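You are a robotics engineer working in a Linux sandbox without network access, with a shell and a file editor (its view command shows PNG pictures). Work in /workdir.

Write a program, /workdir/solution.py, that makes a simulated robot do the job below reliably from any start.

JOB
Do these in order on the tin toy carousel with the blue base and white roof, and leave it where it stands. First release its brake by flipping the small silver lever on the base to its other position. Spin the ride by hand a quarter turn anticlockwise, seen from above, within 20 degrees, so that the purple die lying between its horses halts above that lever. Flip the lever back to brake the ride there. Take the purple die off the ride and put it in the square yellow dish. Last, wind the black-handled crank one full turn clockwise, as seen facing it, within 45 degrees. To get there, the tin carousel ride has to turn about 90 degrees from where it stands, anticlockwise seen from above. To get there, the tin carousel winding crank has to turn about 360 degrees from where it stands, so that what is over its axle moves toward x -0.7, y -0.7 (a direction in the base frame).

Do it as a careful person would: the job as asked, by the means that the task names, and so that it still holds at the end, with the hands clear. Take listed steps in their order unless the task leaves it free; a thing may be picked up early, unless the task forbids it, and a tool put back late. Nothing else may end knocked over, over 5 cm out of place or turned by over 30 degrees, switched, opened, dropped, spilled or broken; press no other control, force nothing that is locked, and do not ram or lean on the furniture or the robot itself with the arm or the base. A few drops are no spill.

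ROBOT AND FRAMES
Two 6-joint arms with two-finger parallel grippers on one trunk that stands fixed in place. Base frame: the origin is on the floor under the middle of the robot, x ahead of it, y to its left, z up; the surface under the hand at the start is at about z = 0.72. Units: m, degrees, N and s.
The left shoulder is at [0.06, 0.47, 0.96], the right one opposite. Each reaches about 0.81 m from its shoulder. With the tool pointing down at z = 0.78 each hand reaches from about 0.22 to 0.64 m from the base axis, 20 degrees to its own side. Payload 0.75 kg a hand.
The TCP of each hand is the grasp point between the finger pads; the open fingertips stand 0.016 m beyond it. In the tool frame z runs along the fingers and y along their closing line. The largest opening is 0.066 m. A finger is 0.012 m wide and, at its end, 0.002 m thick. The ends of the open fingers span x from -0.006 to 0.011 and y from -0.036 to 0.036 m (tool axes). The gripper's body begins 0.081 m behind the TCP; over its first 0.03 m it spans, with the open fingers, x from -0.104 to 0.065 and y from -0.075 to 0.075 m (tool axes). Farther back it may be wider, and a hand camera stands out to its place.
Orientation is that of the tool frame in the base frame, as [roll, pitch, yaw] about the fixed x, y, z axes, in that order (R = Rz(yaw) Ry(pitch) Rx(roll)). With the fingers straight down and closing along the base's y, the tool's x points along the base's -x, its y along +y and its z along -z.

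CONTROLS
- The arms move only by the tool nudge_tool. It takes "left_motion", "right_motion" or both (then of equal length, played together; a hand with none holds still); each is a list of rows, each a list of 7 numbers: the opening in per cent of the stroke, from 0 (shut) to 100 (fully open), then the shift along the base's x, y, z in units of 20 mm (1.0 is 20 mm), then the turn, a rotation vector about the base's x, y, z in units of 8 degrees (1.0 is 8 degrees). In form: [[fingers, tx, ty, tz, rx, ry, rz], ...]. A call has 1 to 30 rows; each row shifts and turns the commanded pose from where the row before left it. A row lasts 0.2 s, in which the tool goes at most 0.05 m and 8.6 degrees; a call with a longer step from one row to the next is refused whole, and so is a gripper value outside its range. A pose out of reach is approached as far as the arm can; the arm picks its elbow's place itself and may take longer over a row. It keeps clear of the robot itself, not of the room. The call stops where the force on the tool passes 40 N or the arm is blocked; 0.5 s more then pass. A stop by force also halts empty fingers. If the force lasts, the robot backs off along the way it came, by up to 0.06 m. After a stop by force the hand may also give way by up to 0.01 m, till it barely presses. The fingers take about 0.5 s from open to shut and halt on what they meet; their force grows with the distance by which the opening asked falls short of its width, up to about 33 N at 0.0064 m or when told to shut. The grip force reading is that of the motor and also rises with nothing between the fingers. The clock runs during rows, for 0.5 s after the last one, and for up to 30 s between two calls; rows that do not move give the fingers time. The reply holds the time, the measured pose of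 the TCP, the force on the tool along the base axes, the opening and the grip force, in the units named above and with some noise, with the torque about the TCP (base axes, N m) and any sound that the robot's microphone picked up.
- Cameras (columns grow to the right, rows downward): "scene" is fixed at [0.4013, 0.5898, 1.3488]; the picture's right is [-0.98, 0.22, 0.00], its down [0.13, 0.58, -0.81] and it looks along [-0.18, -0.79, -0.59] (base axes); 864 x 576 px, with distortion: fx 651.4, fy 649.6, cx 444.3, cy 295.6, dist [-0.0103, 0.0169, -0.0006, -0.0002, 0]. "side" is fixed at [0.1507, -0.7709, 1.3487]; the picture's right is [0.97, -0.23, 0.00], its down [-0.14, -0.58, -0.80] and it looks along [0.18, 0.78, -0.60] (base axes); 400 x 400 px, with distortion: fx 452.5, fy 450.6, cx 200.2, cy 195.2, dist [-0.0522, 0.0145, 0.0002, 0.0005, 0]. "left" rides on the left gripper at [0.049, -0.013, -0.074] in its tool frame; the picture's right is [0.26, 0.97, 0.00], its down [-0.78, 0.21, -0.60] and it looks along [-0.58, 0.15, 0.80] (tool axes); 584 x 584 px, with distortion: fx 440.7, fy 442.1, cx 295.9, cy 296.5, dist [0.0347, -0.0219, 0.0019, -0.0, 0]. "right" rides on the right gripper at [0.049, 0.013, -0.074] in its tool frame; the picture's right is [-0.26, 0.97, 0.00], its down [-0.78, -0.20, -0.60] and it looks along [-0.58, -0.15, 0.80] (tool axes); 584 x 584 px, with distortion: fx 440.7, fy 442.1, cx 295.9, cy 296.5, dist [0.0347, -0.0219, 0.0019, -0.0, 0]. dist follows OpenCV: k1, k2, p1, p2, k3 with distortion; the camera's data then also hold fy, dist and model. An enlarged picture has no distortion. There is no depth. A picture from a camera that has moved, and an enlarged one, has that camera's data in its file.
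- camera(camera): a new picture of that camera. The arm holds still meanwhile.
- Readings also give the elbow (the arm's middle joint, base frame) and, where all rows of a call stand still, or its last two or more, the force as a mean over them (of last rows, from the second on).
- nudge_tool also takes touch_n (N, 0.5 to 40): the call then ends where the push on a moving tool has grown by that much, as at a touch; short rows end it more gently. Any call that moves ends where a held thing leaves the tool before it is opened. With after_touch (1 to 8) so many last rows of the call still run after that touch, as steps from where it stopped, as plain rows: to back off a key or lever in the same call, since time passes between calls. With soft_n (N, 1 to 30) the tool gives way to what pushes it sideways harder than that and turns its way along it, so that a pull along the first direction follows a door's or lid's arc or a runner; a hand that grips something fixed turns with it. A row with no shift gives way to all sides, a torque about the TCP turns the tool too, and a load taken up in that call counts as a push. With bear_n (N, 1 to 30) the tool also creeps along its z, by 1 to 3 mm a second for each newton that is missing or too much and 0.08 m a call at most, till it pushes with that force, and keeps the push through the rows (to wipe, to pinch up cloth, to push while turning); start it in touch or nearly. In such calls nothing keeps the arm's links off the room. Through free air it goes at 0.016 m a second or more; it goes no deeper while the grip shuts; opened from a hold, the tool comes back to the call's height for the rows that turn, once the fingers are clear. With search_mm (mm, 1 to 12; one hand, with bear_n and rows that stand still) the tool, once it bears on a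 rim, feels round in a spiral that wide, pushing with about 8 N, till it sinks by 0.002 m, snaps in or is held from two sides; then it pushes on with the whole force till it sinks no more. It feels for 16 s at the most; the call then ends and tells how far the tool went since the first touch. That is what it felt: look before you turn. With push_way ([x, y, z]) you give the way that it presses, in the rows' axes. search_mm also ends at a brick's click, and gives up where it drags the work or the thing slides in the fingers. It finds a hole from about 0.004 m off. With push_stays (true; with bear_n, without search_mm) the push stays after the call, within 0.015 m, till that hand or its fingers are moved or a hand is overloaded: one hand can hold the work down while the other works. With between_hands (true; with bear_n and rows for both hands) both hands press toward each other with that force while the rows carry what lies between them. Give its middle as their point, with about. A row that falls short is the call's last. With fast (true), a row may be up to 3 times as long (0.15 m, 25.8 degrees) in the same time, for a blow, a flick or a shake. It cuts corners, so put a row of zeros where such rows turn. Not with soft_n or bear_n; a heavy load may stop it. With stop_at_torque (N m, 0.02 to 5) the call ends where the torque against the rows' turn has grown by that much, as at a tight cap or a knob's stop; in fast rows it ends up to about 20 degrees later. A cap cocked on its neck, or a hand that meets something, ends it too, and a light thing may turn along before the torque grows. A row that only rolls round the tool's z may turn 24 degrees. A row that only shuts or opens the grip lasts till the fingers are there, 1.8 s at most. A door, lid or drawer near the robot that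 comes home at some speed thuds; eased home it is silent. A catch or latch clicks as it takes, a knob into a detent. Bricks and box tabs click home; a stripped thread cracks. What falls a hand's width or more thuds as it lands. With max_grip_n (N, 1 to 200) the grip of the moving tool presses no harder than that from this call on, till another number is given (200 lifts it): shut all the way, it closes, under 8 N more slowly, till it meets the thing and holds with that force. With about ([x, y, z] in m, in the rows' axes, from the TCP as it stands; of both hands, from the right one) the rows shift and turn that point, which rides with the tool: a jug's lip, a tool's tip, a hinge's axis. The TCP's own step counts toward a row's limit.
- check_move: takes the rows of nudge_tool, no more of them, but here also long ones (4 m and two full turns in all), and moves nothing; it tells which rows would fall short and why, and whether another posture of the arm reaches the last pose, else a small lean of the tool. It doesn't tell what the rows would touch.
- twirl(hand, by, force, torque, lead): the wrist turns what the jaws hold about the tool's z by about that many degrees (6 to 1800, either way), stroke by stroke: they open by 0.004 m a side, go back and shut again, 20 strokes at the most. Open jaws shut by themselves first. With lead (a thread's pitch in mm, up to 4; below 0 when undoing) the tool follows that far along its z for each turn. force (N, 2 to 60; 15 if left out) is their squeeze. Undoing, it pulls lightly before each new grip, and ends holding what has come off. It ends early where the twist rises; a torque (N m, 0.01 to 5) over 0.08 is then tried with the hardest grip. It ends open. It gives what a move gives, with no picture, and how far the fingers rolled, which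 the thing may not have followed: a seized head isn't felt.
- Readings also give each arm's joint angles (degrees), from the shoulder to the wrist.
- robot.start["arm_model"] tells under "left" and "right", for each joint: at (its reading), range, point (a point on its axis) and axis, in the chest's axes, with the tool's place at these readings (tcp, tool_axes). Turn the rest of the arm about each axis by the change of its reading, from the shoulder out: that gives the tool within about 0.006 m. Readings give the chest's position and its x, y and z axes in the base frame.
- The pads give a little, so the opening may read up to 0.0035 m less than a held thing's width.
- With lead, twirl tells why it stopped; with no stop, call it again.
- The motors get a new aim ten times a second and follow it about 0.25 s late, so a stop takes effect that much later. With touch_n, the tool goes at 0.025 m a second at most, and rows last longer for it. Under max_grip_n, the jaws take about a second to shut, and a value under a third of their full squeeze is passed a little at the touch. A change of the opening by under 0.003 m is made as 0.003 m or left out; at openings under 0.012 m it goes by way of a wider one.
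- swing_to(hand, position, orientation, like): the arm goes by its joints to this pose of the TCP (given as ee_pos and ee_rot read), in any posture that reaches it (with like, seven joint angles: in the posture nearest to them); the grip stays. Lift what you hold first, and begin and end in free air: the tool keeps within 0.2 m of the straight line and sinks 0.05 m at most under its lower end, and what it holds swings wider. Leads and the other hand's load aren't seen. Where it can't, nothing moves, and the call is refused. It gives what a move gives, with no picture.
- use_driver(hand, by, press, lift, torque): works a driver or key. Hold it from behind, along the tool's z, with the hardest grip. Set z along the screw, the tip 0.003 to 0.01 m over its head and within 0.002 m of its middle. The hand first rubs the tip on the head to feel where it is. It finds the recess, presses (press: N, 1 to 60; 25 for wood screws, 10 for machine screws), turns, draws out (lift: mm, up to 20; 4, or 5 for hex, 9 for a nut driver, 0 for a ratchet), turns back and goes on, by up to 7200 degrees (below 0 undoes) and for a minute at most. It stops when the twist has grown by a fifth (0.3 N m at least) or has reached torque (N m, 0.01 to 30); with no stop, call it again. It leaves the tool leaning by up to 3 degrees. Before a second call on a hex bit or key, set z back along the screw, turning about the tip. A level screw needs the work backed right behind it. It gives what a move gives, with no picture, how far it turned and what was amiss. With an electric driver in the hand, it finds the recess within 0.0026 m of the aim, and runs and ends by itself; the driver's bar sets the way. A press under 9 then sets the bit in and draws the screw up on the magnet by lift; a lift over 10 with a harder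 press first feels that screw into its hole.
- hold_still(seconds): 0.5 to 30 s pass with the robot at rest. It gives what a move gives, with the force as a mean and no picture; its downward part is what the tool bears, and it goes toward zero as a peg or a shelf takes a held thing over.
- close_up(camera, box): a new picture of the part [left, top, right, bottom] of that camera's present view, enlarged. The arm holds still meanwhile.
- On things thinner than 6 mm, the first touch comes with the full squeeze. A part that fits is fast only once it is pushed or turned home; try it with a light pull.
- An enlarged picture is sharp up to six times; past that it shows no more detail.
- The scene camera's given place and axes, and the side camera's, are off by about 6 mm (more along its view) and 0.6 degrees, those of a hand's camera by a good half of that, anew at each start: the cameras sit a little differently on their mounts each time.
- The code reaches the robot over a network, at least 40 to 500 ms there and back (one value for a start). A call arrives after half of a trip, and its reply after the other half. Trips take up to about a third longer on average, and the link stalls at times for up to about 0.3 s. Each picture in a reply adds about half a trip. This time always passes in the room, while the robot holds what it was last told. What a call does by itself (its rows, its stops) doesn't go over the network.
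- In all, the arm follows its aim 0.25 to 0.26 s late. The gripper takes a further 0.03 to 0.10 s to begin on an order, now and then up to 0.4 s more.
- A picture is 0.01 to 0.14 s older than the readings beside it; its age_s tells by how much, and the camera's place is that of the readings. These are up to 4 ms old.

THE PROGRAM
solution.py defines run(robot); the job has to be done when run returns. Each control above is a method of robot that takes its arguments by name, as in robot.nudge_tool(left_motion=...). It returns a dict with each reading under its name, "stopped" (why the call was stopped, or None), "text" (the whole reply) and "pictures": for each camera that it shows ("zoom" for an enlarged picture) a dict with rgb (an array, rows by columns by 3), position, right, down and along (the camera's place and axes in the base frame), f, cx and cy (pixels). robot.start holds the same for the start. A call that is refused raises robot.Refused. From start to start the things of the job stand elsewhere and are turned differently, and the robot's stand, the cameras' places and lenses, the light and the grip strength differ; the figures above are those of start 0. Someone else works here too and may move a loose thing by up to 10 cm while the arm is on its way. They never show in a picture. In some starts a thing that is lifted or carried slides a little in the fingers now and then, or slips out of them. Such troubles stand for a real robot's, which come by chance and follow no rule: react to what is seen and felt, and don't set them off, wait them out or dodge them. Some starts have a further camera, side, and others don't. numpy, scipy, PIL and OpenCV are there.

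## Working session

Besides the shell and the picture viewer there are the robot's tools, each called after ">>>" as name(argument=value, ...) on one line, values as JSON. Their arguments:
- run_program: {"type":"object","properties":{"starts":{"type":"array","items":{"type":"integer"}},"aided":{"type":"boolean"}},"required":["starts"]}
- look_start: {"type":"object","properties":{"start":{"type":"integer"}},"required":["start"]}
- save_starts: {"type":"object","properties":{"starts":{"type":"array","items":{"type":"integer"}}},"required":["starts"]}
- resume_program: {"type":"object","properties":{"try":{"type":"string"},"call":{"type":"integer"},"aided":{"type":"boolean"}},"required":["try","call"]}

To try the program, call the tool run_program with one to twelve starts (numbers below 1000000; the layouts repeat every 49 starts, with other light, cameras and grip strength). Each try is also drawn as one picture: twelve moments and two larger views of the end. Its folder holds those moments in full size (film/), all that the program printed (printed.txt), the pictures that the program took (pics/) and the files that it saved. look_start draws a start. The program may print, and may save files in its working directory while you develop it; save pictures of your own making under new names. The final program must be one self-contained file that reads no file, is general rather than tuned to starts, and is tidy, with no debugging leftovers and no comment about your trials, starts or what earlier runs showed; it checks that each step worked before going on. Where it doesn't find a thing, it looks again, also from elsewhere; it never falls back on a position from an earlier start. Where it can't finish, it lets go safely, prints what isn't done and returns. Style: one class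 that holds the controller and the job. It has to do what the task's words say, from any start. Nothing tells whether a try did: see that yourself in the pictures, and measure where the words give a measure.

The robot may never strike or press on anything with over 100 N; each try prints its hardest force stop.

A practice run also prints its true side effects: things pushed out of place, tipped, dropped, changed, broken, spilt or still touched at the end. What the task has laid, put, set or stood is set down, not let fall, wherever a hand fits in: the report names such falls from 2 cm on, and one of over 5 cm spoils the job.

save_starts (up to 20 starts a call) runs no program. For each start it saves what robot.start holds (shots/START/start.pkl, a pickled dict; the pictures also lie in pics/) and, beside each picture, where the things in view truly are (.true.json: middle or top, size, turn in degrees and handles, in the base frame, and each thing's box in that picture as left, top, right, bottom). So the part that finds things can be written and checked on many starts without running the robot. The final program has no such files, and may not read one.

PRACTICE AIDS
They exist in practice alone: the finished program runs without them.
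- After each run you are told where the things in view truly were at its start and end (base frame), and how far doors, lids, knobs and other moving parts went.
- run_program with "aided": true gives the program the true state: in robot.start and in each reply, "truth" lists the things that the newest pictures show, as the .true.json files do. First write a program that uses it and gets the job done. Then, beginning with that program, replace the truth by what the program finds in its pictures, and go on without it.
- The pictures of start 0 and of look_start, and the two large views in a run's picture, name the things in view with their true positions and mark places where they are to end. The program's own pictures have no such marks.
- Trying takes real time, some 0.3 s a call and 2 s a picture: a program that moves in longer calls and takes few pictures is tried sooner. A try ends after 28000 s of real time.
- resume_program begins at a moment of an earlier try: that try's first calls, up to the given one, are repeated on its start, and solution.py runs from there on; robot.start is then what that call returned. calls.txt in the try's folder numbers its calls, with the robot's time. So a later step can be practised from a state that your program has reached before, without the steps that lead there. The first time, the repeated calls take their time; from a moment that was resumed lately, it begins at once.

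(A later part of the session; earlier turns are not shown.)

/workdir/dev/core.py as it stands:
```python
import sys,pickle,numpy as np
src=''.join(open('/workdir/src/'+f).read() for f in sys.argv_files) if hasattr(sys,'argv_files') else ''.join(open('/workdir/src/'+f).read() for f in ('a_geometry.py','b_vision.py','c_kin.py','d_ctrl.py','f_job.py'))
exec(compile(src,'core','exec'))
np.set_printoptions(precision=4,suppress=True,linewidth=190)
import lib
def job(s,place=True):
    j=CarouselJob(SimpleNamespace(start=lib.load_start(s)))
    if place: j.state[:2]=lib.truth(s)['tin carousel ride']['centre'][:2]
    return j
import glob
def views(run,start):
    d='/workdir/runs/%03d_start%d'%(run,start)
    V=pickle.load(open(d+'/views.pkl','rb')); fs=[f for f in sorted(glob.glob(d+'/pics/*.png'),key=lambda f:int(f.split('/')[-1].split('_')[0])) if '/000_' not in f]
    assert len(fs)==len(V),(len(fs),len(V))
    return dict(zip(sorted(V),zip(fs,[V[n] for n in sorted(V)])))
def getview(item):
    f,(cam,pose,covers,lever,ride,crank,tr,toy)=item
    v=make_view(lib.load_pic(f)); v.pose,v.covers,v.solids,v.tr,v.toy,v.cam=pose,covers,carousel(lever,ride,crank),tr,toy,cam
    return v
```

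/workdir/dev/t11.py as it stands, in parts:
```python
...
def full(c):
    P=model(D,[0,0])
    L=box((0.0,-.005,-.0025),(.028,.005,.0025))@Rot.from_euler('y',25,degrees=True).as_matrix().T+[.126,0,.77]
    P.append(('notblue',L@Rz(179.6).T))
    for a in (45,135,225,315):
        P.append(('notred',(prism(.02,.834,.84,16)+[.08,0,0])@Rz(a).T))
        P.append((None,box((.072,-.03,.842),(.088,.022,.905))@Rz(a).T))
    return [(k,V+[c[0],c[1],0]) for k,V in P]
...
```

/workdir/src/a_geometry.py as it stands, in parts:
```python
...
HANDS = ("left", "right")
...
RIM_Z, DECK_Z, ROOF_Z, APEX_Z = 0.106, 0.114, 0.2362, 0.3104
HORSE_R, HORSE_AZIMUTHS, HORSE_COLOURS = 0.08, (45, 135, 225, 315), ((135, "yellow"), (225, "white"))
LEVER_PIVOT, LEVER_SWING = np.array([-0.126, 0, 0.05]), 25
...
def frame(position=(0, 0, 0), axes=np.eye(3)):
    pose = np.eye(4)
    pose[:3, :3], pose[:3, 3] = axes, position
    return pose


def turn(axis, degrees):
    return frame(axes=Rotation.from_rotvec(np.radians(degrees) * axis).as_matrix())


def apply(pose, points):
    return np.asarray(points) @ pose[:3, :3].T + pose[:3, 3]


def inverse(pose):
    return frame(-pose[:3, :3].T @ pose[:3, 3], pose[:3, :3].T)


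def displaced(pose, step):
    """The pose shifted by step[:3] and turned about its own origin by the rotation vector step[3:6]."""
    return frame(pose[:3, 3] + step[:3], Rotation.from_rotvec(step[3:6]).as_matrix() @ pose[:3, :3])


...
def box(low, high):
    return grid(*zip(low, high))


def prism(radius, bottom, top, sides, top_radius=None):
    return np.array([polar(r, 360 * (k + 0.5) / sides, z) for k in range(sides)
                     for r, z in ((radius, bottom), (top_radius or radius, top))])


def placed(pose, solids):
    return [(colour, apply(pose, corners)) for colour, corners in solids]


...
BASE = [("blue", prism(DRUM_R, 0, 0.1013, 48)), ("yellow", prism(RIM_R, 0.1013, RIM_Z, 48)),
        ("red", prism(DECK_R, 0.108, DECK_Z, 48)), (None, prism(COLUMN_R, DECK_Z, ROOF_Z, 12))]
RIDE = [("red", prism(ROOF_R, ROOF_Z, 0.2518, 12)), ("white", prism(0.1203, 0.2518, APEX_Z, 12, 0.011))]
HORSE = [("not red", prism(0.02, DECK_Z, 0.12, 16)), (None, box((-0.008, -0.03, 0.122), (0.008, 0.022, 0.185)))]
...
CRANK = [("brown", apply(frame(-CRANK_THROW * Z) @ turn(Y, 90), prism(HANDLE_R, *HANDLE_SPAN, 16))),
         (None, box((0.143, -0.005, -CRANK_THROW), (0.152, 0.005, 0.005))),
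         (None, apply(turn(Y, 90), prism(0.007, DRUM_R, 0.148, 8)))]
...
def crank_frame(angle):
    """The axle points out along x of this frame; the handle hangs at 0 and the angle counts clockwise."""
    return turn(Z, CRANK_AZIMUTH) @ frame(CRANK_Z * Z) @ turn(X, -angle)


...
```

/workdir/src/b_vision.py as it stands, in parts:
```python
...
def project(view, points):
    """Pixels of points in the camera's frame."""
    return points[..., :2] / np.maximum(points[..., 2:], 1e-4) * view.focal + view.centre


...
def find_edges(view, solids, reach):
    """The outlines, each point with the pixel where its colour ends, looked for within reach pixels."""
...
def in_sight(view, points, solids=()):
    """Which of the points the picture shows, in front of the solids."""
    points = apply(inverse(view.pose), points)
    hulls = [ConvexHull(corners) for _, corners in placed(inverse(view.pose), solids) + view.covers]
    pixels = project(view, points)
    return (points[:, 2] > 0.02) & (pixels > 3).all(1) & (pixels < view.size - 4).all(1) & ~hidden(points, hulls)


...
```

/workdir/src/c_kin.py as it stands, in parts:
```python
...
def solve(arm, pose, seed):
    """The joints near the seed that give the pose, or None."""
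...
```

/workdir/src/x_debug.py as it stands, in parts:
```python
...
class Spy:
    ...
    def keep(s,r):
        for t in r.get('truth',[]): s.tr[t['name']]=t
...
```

View /workdir/dev/o.png

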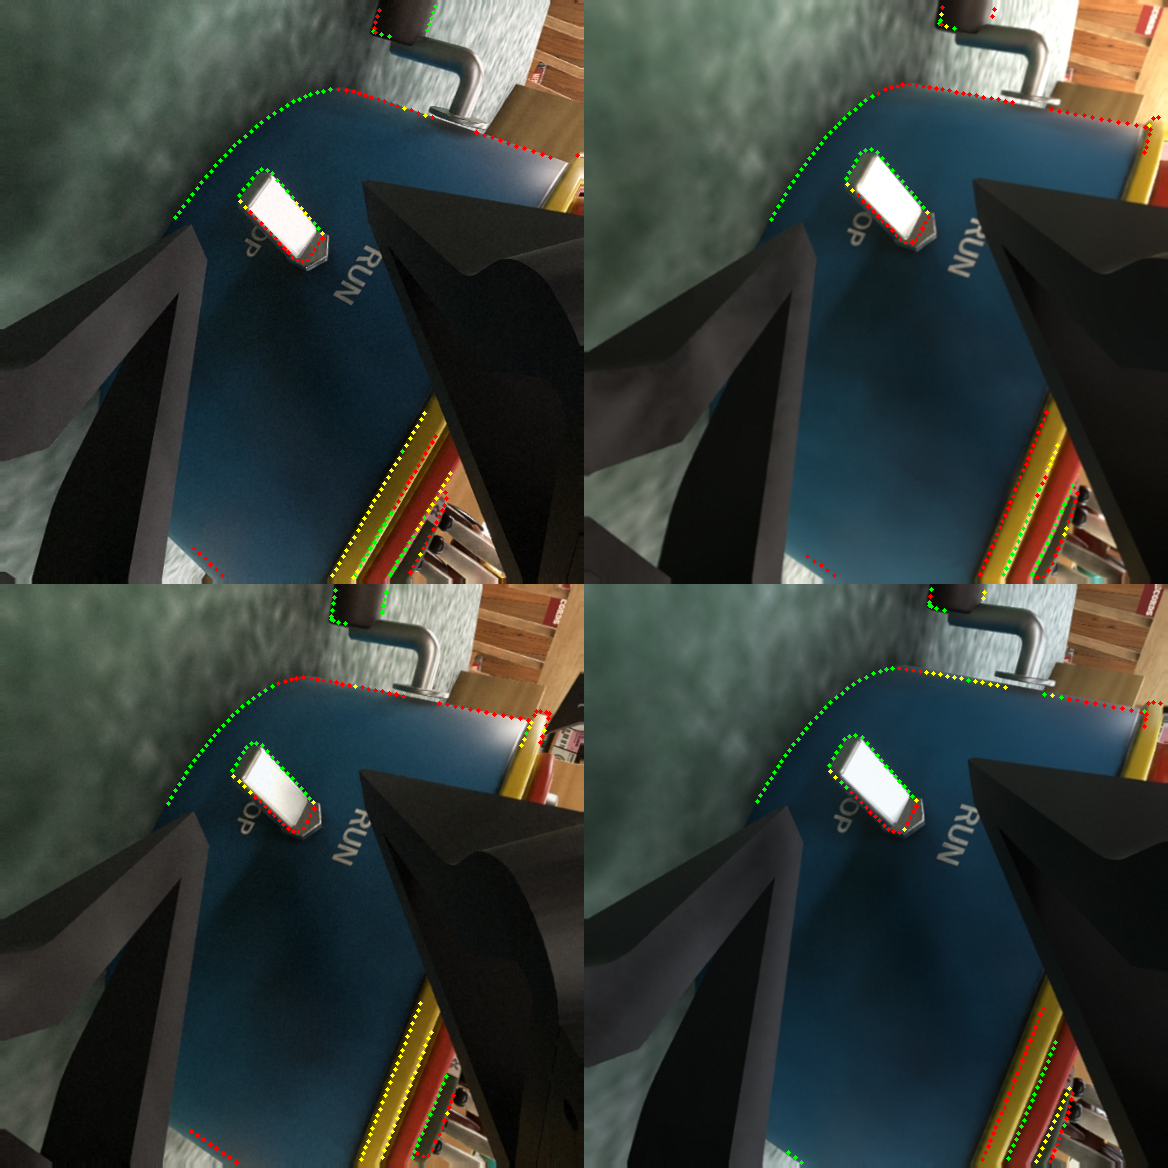

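```bash
cd /workdir/dev; cat > t42.py <<'EOF'
from core import *
names='px pz L w t ch adn aup rimb rimt rimr rimc deckr deckb deckt drumr drumt footr foott'.split()
p0=np.array([-0.126,0.05,0.0275,0.005,0.0025,0.001,-0.025,0.025,0.1013,0.106,0.1277,0.001,0.1142,0.108,0.114,0.1234,0.1013,0.02,0.12])
def rounded(low,high,c):
    low,high=np.array(low),np.array(high)
    return np.concatenate([box(low+c*(1-e),high-c*(1-e)) for e in np.eye(3)])
def model(p,lever,ride,crank):
    d=SimpleNamespace(**dict(zip(names,p)))
    base=[("blue", prism(d.drumr, 0, d.drumt, 48)), ("yellow", np.r_[prism(d.rimr-d.rimc, d.rimb, d.rimt, 48),prism(d.rimr, d.rimb+d.rimc, d.rimt-d.rimc, 48)]),
        ("red", prism(d.deckr, d.deckb, d.deckt, 48)), BASE[3]]
    horse=[("not red", prism(d.footr, DECK_Z, d.foott, 16)), HORSE[1]]
    rid=RIDE[:2]+[part for azimuth in HORSE_AZIMUTHS for part in placed(turn(Z, azimuth) @ frame(HORSE_R * X), horse)]
    lev=placed(frame((d.px,0,d.pz))@turn(Y,1000*(d.adn if lever<0 else d.aup)),[("not blue",rounded((-d.L,-d.w,-d.t),(0,d.w,d.t),d.ch))])
    return base+placed(turn(Z,ride),rid)+lev+placed(crank_frame(crank),CRANK)
items=[]
for run,s in ((21,0),(21,5),(21,17),(22,17),(22,5),(26,14),(26,19),(26,30),(26,37)):
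    V=views(run,s); seen=[]
    for n in V:
        cam,pose,cov,lever,ride,crank,tr,toy=V[n][1]
        if cam not in HANDS or n>140 or abs(tr['tin carousel ride']['now']-ride)>2 or (tr['tin carousel brake lever']['now']>25)!=(lever>0): continue
        key=np.r_[pose[:3,3],ride/500,lever/500]
        if any(np.linalg.norm(key-k)<0.02 for k in seen): continue
        v=getview(V[n])
        if v.focal[0]>500 or not in_sight(v,np.array([LEVER_PIVOT,(0,0,0.12)])).any(): continue
        seen.append(key); v.maps={k:m.astype(np.float16).astype(np.float32) for k,m in v.maps.items()}; v.rgb=None
        items.append(SimpleNamespace(v=v,pose=pose,st=(lever,ride,crank),x=np.zeros(6),n=(run,s,n)))
        if len(items)>=70: break
print(len(items))
p=p0.copy()
for reach in (12,10,8,6,6,6):
    H=np.diag(1/np.full(len(p),0.002)**2); g=H@(p-p0); keep=[]; tot=[0,0]
    for it in items:
        base=model(p,*it.st); var=[model(p+1e-5*e,*it.st) for e in np.eye(len(p))]
        pose=displaced(it.pose,it.x); edges=find_edges(it.v,placed(inverse(pose),base),reach)
        if not edges: continue
        def mis(sol,pose):
            T=inverse(pose); return np.concatenate([((project(it.v,apply(T,e.mix@sol[e.index][1]))-e.pixels)*e.normals).sum(1) for e in edges])
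        m=mis(base,pose); f=np.concatenate([e.found for e in edges]); z=np.concatenate([e.points[:,2] for e in edges])
        A=np.array([(mis(base,displaced(pose,1e-5*e))-m)/1e-5 for e in np.eye(6)]).T; B=np.array([(mis(s_,pose)-m)/1e-5 for s_ in var]).T
        w=f/(4*((reach/6)**2*(0.7+(0.0003*440/z)**2)+m**2)); P=np.diag(1/np.array([0.003]*3+[0.01]*3)**2)
        AA=A.T@(A*w[:,None])+P; AB=A.T@(B*w[:,None]); ga=A.T@(w*m)+P@it.x; K=np.linalg.inv(AA)
        H+=B.T@(B*w[:,None])-AB.T@K@AB; g+=B.T@(w*m)-AB.T@K@ga; keep.append((it,K,AB,ga)); tot[0]+=(f&(abs(m)<2)).sum(); tot[1]+=len(m)
    dp=-np.linalg.solve(H,g); p+=dp
    for it,K,AB,ga in keep: it.x=it.x-K@(ga+AB@dp)
    print(reach,'%.3f'%(tot[0]/tot[1]),' '.join('%s %.1f'%(a,b*1e3) for a,b in zip(names,p)),flush=True)
print(np.round(np.sqrt(np.diag(np.linalg.inv(H)))*1e3,2))
EOF
python t42.py
```

```text
73
12 0.733 px -125.4 pz 50.7 L 29.0 w 5.7 t 3.2 ch 1.3 adn -25.1 aup 23.8 rimb 100.7 rimt 106.3 rimr 127.8 rimc 0.6 deckr 114.2 deckb 108.1 deckt 113.7 drumr 123.9 drumt 98.8 footr 19.4 foott 120.6
10 0.822 px -125.3 pz 51.1 L 29.4 w 5.8 t 3.2 ch 1.3 adn -25.7 aup 22.9 rimb 100.6 rimt 106.4 rimr 127.8 rimc 0.5 deckr 114.2 deckb 108.1 deckt 113.6 drumr 124.1 drumt 98.5 footr 19.2 foott 120.7
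8 0.831 px -125.2 pz 51.3 L 29.6 w 5.8 t 3.2 ch 1.2 adn -26.1 aup 22.5 rimb 100.7 rimt 106.3 rimr 127.8 rimc 0.5 deckr 114.3 deckb 108.1 deckt 113.5 drumr 124.1 drumt 98.4 footr 19.1 foott 120.7
6 0.835 px -125.1 pz 51.4 L 29.8 w 5.9 t 3.1 ch 1.2 adn -26.3 aup 22.2 rimb 100.7 rimt 106.4 rimr 127.8 rimc 0.5 deckr 114.3 deckb 108.1 deckt 113.5 drumr 124.1 drumt 98.4 footr 19.1 foott 120.8
6 0.835 px -125.0 pz 51.5 L 29.9 w 5.9 t 3.1 ch 1.2 adn -26.5 aup 22.0 rimb 100.7 rimt 106.3 rimr 127.8 rimc 0.4 deckr 114.3 deckb 108.1 deckt 113.5 drumr 124.2 drumt 98.4 footr 19.0 foott 120.8
6 0.835 px -125.0 pz 51.6 L 30.0 w 5.9 t 3.1 ch 1.2 adn -26.5 aup 21.8 rimb 100.7 rimt 106.4 rimr 127.8 rimc 0.5 deckr 114.3 deckb 108.1 deckt 113.5 drumr 124.2 drumt 98.4 footr 19.0 foott 120.8
[0.24 0.22 0.26 0.1  0.14 0.18 0.74 0.49 0.1  0.12 0.09 0.16 0.08 0.07 0.1  0.06 0.12 0.07 0.15]
```

```bash
cd /workdir/src; wc -l *.py; cat a_geometry.py
```

```text
  147 a_geometry.py
  200 b_vision.py
  145 c_kin.py
  472 d_ctrl.py
    1 e0.py
    2 e1.py
   24 e10.py
   45 e11.py
   33 e12.py
   24 e13.py
    3 e2.py
   22 e4.py
   17 e5.py
   21 e6.py
   26 e7.py
   12 e8.py
   33 e9.py
  465 f_job.py
  103 x_debug.py
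 1795 total
"""Works a tin toy carousel: brake off, quarter turn, brake on, die into the dish, one turn of the crank.

Outline models of the things are fitted to the pictures. Each fit of a hand's picture also refines that
arm's joint offsets, so that the moves are planned for where the fingers truly are.
Lengths are in metres; joint angles are in radians, all other angles in degrees.
"""
from itertools import islice
from types import SimpleNamespace

import cv2
import numpy as np
from scipy.ndimage import map_coordinates
from scipy.optimize import least_squares
from scipy.spatial import ConvexHull, cKDTree
from scipy.spatial.transform import Rotation

HANDS = ("left", "right")
JOINTS = [0, 1, 3, 4, 5, 6]
STROKE, PAD_X, TIP_Z = 0.066, 0.003, 0.016
LINK_R, ROBOT_STAND = 0.04, ((-1, -1, 0), (0.185, 1, 0.83))
X, Y, Z = np.eye(3)

# The carousel in its own frame: origin on the table under its axis, lever toward -x.
TABLE_Z = 0.72
DRUM_R, RIM_R, DECK_R, ROOF_R, COLUMN_R = 0.1234, 0.1277, 0.1142, 0.1256, 0.014
RIM_Z, DECK_Z, ROOF_Z, APEX_Z = 0.106, 0.114, 0.2362, 0.3104
HORSE_R, HORSE_AZIMUTHS, HORSE_COLOURS = 0.08, (45, 135, 225, 315), ((135, "yellow"), (225, "white"))
LEVER_PIVOT, LEVER_SWING = np.array([-0.126, 0, 0.05]), 25
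CRANK_AZIMUTH, CRANK_Z, CRANK_THROW = 135, 0.055, 0.036
HANDLE_R, HANDLE_SPAN = 0.0107, (0.148, 0.192)
DIE_SIDE = 0.018
DISH_SIDE, DISH_HEIGHT, DISH_FLOOR = 0.12, 0.025, 0.003


# ---------------------------------------------------------------- geometry

def frame(position=(0, 0, 0), axes=np.eye(3)):
    pose = np.eye(4)
    pose[:3, :3], pose[:3, 3] = axes, position
    return pose


def turn(axis, degrees):
    return frame(axes=Rotation.from_rotvec(np.radians(degrees) * axis).as_matrix())


def apply(pose, points):
    return np.asarray(points) @ pose[:3, :3].T + pose[:3, 3]


def inverse(pose):
    return frame(-pose[:3, :3].T @ pose[:3, 3], pose[:3, :3].T)


def displaced(pose, step):
    """The pose shifted by step[:3] and turned about its own origin by the rotation vector step[3:6]."""
    return frame(pose[:3, 3] + step[:3], Rotation.from_rotvec(step[3:6]).as_matrix() @ pose[:3, :3])


def step_between(start, end):
    return np.r_[end[:3, 3] - start[:3, 3], Rotation.from_matrix(end[:3, :3] @ start[:3, :3].T).as_rotvec()]


def polar(radius, azimuth, z=0.0):
    return np.array([radius * np.cos(np.radians(azimuth)), radius * np.sin(np.radians(azimuth)), z])


def azimuth_of(point):
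    return np.degrees(np.arctan2(point[1], point[0]))


def wrapped(degrees, period=360):
    return (degrees + period / 2) % period - period / 2


def tool_pose(position, heading, pitch, roll=0):
    """Fingers toward the heading and pitched down; the hand's camera is on top at roll 0, below at 180."""
    return frame(position) @ turn(Z, heading) @ turn(Y, 90 + pitch) @ turn(Z, 180 + roll)


def pad_pose(point, heading, pitch, roll, depth):
    """The tool pose that has the point midway between the pads, that far behind the fingertips."""
    return tool_pose(point, heading, pitch, roll) @ frame((-PAD_X, 0, depth - TIP_Z))


def pad_point(pose, depth):
    return apply(pose, (PAD_X, 0, TIP_Z - depth))


def grid(*axes):
    return np.stack(np.meshgrid(*axes, indexing="ij"), -1).reshape(-1, len(axes))


def box(low, high):
    return grid(*zip(low, high))


def prism(radius, bottom, top, sides, top_radius=None):
    return np.array([polar(r, 360 * (k + 0.5) / sides, z) for k in range(sides)
                     for r, z in ((radius, bottom), (top_radius or radius, top))])


def placed(pose, solids):
    return [(colour, apply(pose, corners)) for colour, corners in solids]


# ---------------------------------------------------------------- shapes: lists of (colour, convex corners)

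BASE = [("blue", prism(DRUM_R, 0, 0.1013, 48)), ("yellow", prism(RIM_R, 0.1013, RIM_Z, 48)),
        ("red", prism(DECK_R, 0.108, DECK_Z, 48)), (None, prism(COLUMN_R, DECK_Z, ROOF_Z, 12))]
RIDE = [("red", prism(ROOF_R, ROOF_Z, 0.2518, 12)), ("white", prism(0.1203, 0.2518, APEX_Z, 12, 0.011))]
HORSE = [("not red", prism(0.02, DECK_Z, 0.12, 16)), (None, box((-0.008, -0.03, 0.122), (0.008, 0.022, 0.185)))]
RIDE += [part for azimuth in HORSE_AZIMUTHS for part in placed(turn(Z, azimuth) @ frame(HORSE_R * X), HORSE)]
LEVER = [("not blue", box((-0.0275, -0.005, -0.0025), (0, 0.005, 0.0025)))]
DIE = [("purple", np.concatenate([box(-half, half) for half in 0.49 * DIE_SIDE - 0.0013 * (1 - np.eye(3))]))]
SCREEN = [(None, np.r_[prism(0.14, 0, 0.26, 16), [(0, 0, 0.33)]])]
DISH = [("yellow", box((-DISH_SIDE / 2, -DISH_SIDE / 2, 0), (DISH_SIDE / 2, DISH_SIDE / 2, DISH_HEIGHT)))]
CRANK = [("brown", apply(frame(-CRANK_THROW * Z) @ turn(Y, 90), prism(HANDLE_R, *HANDLE_SPAN, 16))),
         (None, box((0.143, -0.005, -CRANK_THROW), (0.152, 0.005, 0.005))),
         (None, apply(turn(Y, 90), prism(0.007, DRUM_R, 0.148, 8)))]


def lever_frame(angle):
    """The lever points along -x of this frame; it is raised at positive angles."""
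    return frame(LEVER_PIVOT) @ turn(Y, angle)


def crank_frame(angle):
    """The axle points out along x of this frame; the handle hangs at 0 and the angle counts clockwise."""
    return turn(Z, CRANK_AZIMUTH) @ frame(CRANK_Z * Z) @ turn(X, -angle)


def carousel(lever, ride, crank):
    return BASE + placed(turn(Z, ride), RIDE) + placed(lever_frame(lever), LEVER) + placed(crank_frame(crank), CRANK)


def unlit(solids):
    """The solids as things that only hide others."""
    return [(None, corners) for _, corners in solids]


def fingers(width, margin=0.0):
    tip = grid((-0.001 - margin, 0.0086 + margin), (-0.0002 - margin, 0.0018 + margin), [0.016 + margin])
    root = grid((-0.022 - 2 * margin, 0.022 + 4 * margin), (0.0054 - margin, 0.0274 + margin), [-0.047])
    return [("dark", (np.r_[tip, root] + width / 2 * Y) * [1, side, 1]) for side in (1, -1)]
```

```bash
cd /workdir/src; cat b_vision.py
```

```text
# ---------------------------------------------------------------- pictures

def make_view(picture):
    """A picture without distortion, with one map for each colour that an outline can have."""
    matrix = np.array([[picture["f"], 0, picture["cx"]], [0, picture.get("fy", picture["f"]), picture["cy"]], [0, 0, 1]])
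    rgb = np.ascontiguousarray(picture["rgb"])
    if "dist" in picture:
        lookup = cv2.initUndistortRectifyMap(matrix, np.array(picture["dist"], float), None, matrix,
                                             rgb.shape[1::-1], cv2.CV_32FC1)
        rgb = cv2.remap(rgb, *lookup, cv2.INTER_LINEAR, borderMode=cv2.BORDER_REPLICATE)
    smooth = cv2.GaussianBlur(rgb.astype(np.float32), (0, 0), 0.8)
    r, g, b = cv2.split(smooth)
    top, low = smooth.max(2) + 15, smooth.min(2)

    def ramp(value, start, end):
        return np.clip((value - start) / (end - start), 0, 1)

    maps = {"red": ramp((r - np.maximum(g, b)) / top, 0.15, 0.5),
            "yellow": ramp((np.minimum(r, g) - b) / top, 0.15, 0.5),
            "blue": ramp(np.minimum(b - r, 2.5 * (b - g)) / top, 0.1, 0.45),
            "purple": ramp(np.minimum(1.8 * (r - g), b - g) / top, 0.03, 0.25),
            "brown": ramp((r - g) / top, -0.12, 0.1),
            "white": ramp(2 * low - top, 0, 120),
            "dark": np.clip(1.6 - np.log(top / 35) - 2.5 * (top - 15 - low) / top, 0, 1.5)}
    maps.update({"not red": 1 - maps["red"], "not blue": 1 - maps["blue"]})
    axes = Rotation.from_matrix(np.c_[picture["right"], picture["down"], picture["along"]]).as_matrix()
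    pose = frame(picture["position"], axes)
    return SimpleNamespace(rgb=rgb, maps=maps, given_pose=pose, pose=pose, covers=[],
                           focal=np.diag(matrix)[:2], centre=matrix[:2, 2], size=np.array(rgb.shape[1::-1]))


def project(view, points):
    """Pixels of points in the camera's frame."""
    return points[..., :2] / np.maximum(points[..., 2:], 1e-4) * view.focal + view.centre


def sample(image, pixels):
    return map_coordinates(image, [pixels[..., 1], pixels[..., 0]], order=1, mode="nearest")


def hidden(points, hulls):
    """Which points in the camera's frame lie behind one of the hulls."""
    result = np.zeros(len(points), bool)
    end = 1 - 0.003 / np.linalg.norm(points, axis=1)
    for hull in hulls:
        slope = points @ hull.equations[:, :3].T
        crossing = -hull.equations[:, 3] / np.where(slope == 0, 1e-12, slope)
        result |= np.where(slope < 0, crossing, 0).max(1) < np.minimum(np.where(slope > 0, crossing, 1).min(1), end)
    return result


def outlines(view, solids, spacing=7):
    """Visible outline points of each coloured solid (camera frame), some pixels apart, with outward normals."""
    hulls = [ConvexHull(corners) for _, corners in solids + view.covers]
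    for index, (colour, corners) in enumerate(solids):
        if colour is None:
            continue
        hull = hulls[index]
        front = hull.equations[:, 3] > 0
        face, side = np.nonzero(front[:, None] & ~front[hull.neighbors])
        first, second = hull.simplices[face, (side + 1) % 3], hull.simplices[face, (side + 2) % 3]
        length = np.linalg.norm(project(view, corners[first]) - project(view, corners[second]), axis=1)
        counts = np.clip(np.round(length / spacing), 1, 30).astype(int)
        share = np.concatenate([[]] + [(np.arange(n) + 0.5) / n for n in counts])
        mix = np.zeros((len(share), len(corners)))
        first, second = np.repeat(first, counts), np.repeat(second, counts)
        mix[np.arange(len(share)), first], mix[np.arange(len(share)), second] = 1 - share, share
        points = mix @ corners
        pixels = project(view, points)
        seen = (points[:, 2] > 0.02) & (pixels > 5).all(1) & (pixels < view.size - 6).all(1)
        seen &= ~hidden(points, hulls[:index] + hulls[index + 1:])
        if seen.any():
            planes = np.cross(corners[first[seen]], corners[second[seen]])
            normals = planes[:, :2] * -np.sign(planes @ corners.mean(0))[:, None]
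            yield SimpleNamespace(index=index, colour=colour, mix=mix[seen], points=points[seen], pixels=pixels[seen],
                                  normals=normals / np.linalg.norm(normals, axis=1, keepdims=True))


def find_edges(view, solids, reach):
    """The outlines, each point with the pixel where its colour ends, looked for within reach pixels."""
    edges = list(outlines(view, solids))
    steps = np.arange(-reach - 4.0, reach + 5)
    for edge in edges:
        profile = sample(view.maps[edge.colour], edge.pixels[:, None] + steps[:, None] * edge.normals[:, None])
        windows = np.lib.stride_tricks.sliding_window_view(profile, 9, axis=1)
        contrast = windows[..., :4].mean(2) - windows[..., 5:].mean(2)
        best = np.argmax(contrast * (1 - 0.3 * np.abs(steps[4:-4]) / reach), 1)
        rows = np.arange(len(best))
        window = windows[rows, best]
        inner, outer = window[:, :2].mean(1, keepdims=True), window[:, -2:].mean(1, keepdims=True)
        shift = steps[4:-4][best] - 4.5 + np.clip((window - outer) / np.maximum(inner - outer, 1e-3), 0, 1).sum(1)
        edge.pixels, edge.found = edge.pixels + shift[:, None] * edge.normals, contrast[rows, best] > 0.35
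    return edges


def fit(view, build, guess, prior, covariance, reaches):
    """Fits the values of build(values), a list of solids in the camera's frame, to the picture's edges."""
    def misses(values):
        solids = build(values)
        return np.concatenate([[]] + [((project(view, e.mix @ solids[e.index][1]) - e.pixels) * e.normals).sum(1)
                                      for e in edges])

    values, belief = np.array(guess, float), np.linalg.inv(covariance)
    for reach in reaches:
        edges = find_edges(view, build(values), reach)
        found = np.concatenate([[]] + [edge.found for edge in edges])
        scale = max(1, reach / 5)
        miss = misses(values)
        slopes = np.array([(misses(values + step) - miss) / 1e-5 for step in 1e-5 * np.eye(len(values))]).T
        for _ in range(5):
            weights = found / (9 * (scale ** 2 + miss ** 2))
            information = slopes.T @ (slopes * weights[:, None])
            values -= np.linalg.solve(information + belief, slopes.T @ (weights * miss) + belief @ (values - prior))
            miss = misses(values)
    hits = found * (np.abs(miss) < 2)
    return SimpleNamespace(values=values, information=information, points=len(hits), hits=hits.sum(),
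                           match=hits.sum() / max(1, len(hits)), scatter=np.abs(miss) @ hits / max(1, hits.sum()))


def shift_scores(view, solids, shifts, gap, spacing=14):
    """How well the outlines meet their colours' edges, to gap pixels, for each shift (camera frame)."""
    total, count, blurred = np.zeros(len(shifts)), 0, {}
    for edge in outlines(view, solids, spacing):
        if edge.colour not in blurred:
            blurred[edge.colour] = cv2.GaussianBlur(view.maps[edge.colour], (0, 0), gap / 2)
        pixels = project(view, edge.points + shifts[:, None])
        inner, outer = (sample(blurred[edge.colour], pixels + side * gap * edge.normals) for side in (-1, 1))
        total += (inner - outer).clip(-0.3, 0.8).sum(1)
        count += len(edge.points)
    return total / max(count, 8)


def scan(view, build, values, gap=3):
    """The outline's score for each of the values; build(value) gives solids in the frame of the view's pose."""
    return np.array([shift_scores(view, placed(inverse(view.pose), build(value)), np.zeros((1, 3)), gap, 5)[0]
                     for value in values])


def in_sight(view, points, solids=()):
    """Which of the points the picture shows, in front of the solids."""
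    points = apply(inverse(view.pose), points)
    hulls = [ConvexHull(corners) for _, corners in placed(inverse(view.pose), solids) + view.covers]
    pixels = project(view, points)
    return (points[:, 2] > 0.02) & (pixels > 3).all(1) & (pixels < view.size - 4).all(1) & ~hidden(points, hulls)


def colour_at(view, colour, points, solids=()):
    """How much of the colour those of the points have that are in sight."""
    return sample(view.maps[colour], project(view, apply(inverse(view.pose), points[in_sight(view, points, solids)])))


def patches(view, colour, gap, screens):
    """The convex outlines of the largest patches of a colour, bridging gaps and leaving out the screens."""
    mask = cv2.medianBlur(np.uint8(view.maps[colour] > 0.5), 3)
    for _, corners in placed(inverse(view.pose), screens):
        if corners[:, 2].min() > 0.02:
            cv2.fillConvexPoly(mask, cv2.convexHull(np.int32(project(view, corners))), 0)
    mask = cv2.morphologyEx(mask, cv2.MORPH_CLOSE, np.ones((gap // 2 * 2 + 1,) * 2, np.uint8))
    found = [cv2.convexHull(line) for line in cv2.findContours(mask, cv2.RETR_EXTERNAL, cv2.CHAIN_APPROX_SIMPLE)[0]]
    return sorted(found, key=cv2.contourArea, reverse=True)[:30]


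def spot(view, shape, height, allowed, screens=(), least_share=0.25):
    """The pose of a square thing that lies flat at that height and at an allowed place, or None.

    How far a patch of its colour extends in each direction is compared with how far its corners would.
    """
    colour, corners = shape[0]
    ways = np.array([polar(1, azimuth)[:2] for azimuth in range(0, 360, 10)])
    gap = int(np.clip(0.002 * view.focal[0] / (view.pose[2, 3] - height), 3, 15))

    def pose(values):
        return frame((*values[:2], height)) @ turn(Z, 1000 * values[2])

    def image(values):
        return project(view, apply(inverse(view.pose) @ pose(values), corners))

    def misses(values, seen=True):
        return ((image(values) @ ways.T).max(0) - extent) / tolerance * seen

    best, best_score = None, 0.0
    for patch in patches(view, colour, gap, screens):
        ray = view.pose[:3, :3] @ np.r_[(patch[:, 0].mean(0) - view.centre) / view.focal, 1]
        depth = (height + corners[:, 2].mean() - view.pose[2, 3]) / min(ray[2], -1e-3)
        guess = np.r_[(view.pose[:3, 3] + depth * ray)[:2], 0]
        area = cv2.contourArea(cv2.convexHull(np.float32(image(guess))))
        if depth < 0.03 or not allowed(pose(guess)[:3, 3]) or not least_share < cv2.contourArea(patch) / area < 1.5:
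            continue
        extent, tolerance = (patch[:, 0] @ ways.T).max(0) + 0.8, 0.7 + 0.025 * np.sqrt(area)
        for yaw in (0, 0.022, 0.045, 0.067):
            values, seen = guess + (0, 0, yaw), True
            for _ in range(2):
                values = least_squares(misses, values, loss="cauchy", x_scale=0.01, args=(seen,), max_nfev=25).x
                seen = in_sight(view, apply(pose(values), corners), screens)[(image(values) @ ways.T).argmax(0)]
            miss = misses(values)
            score = np.sum(seen / (1 + miss ** 2)) / (0.5 * len(ways) + 0.5 * seen.sum())
            if miss.min() > -3 and score > max(best_score, 0.35):
                best, best_score = pose(values), score
    view.score = best_score
    return best
```

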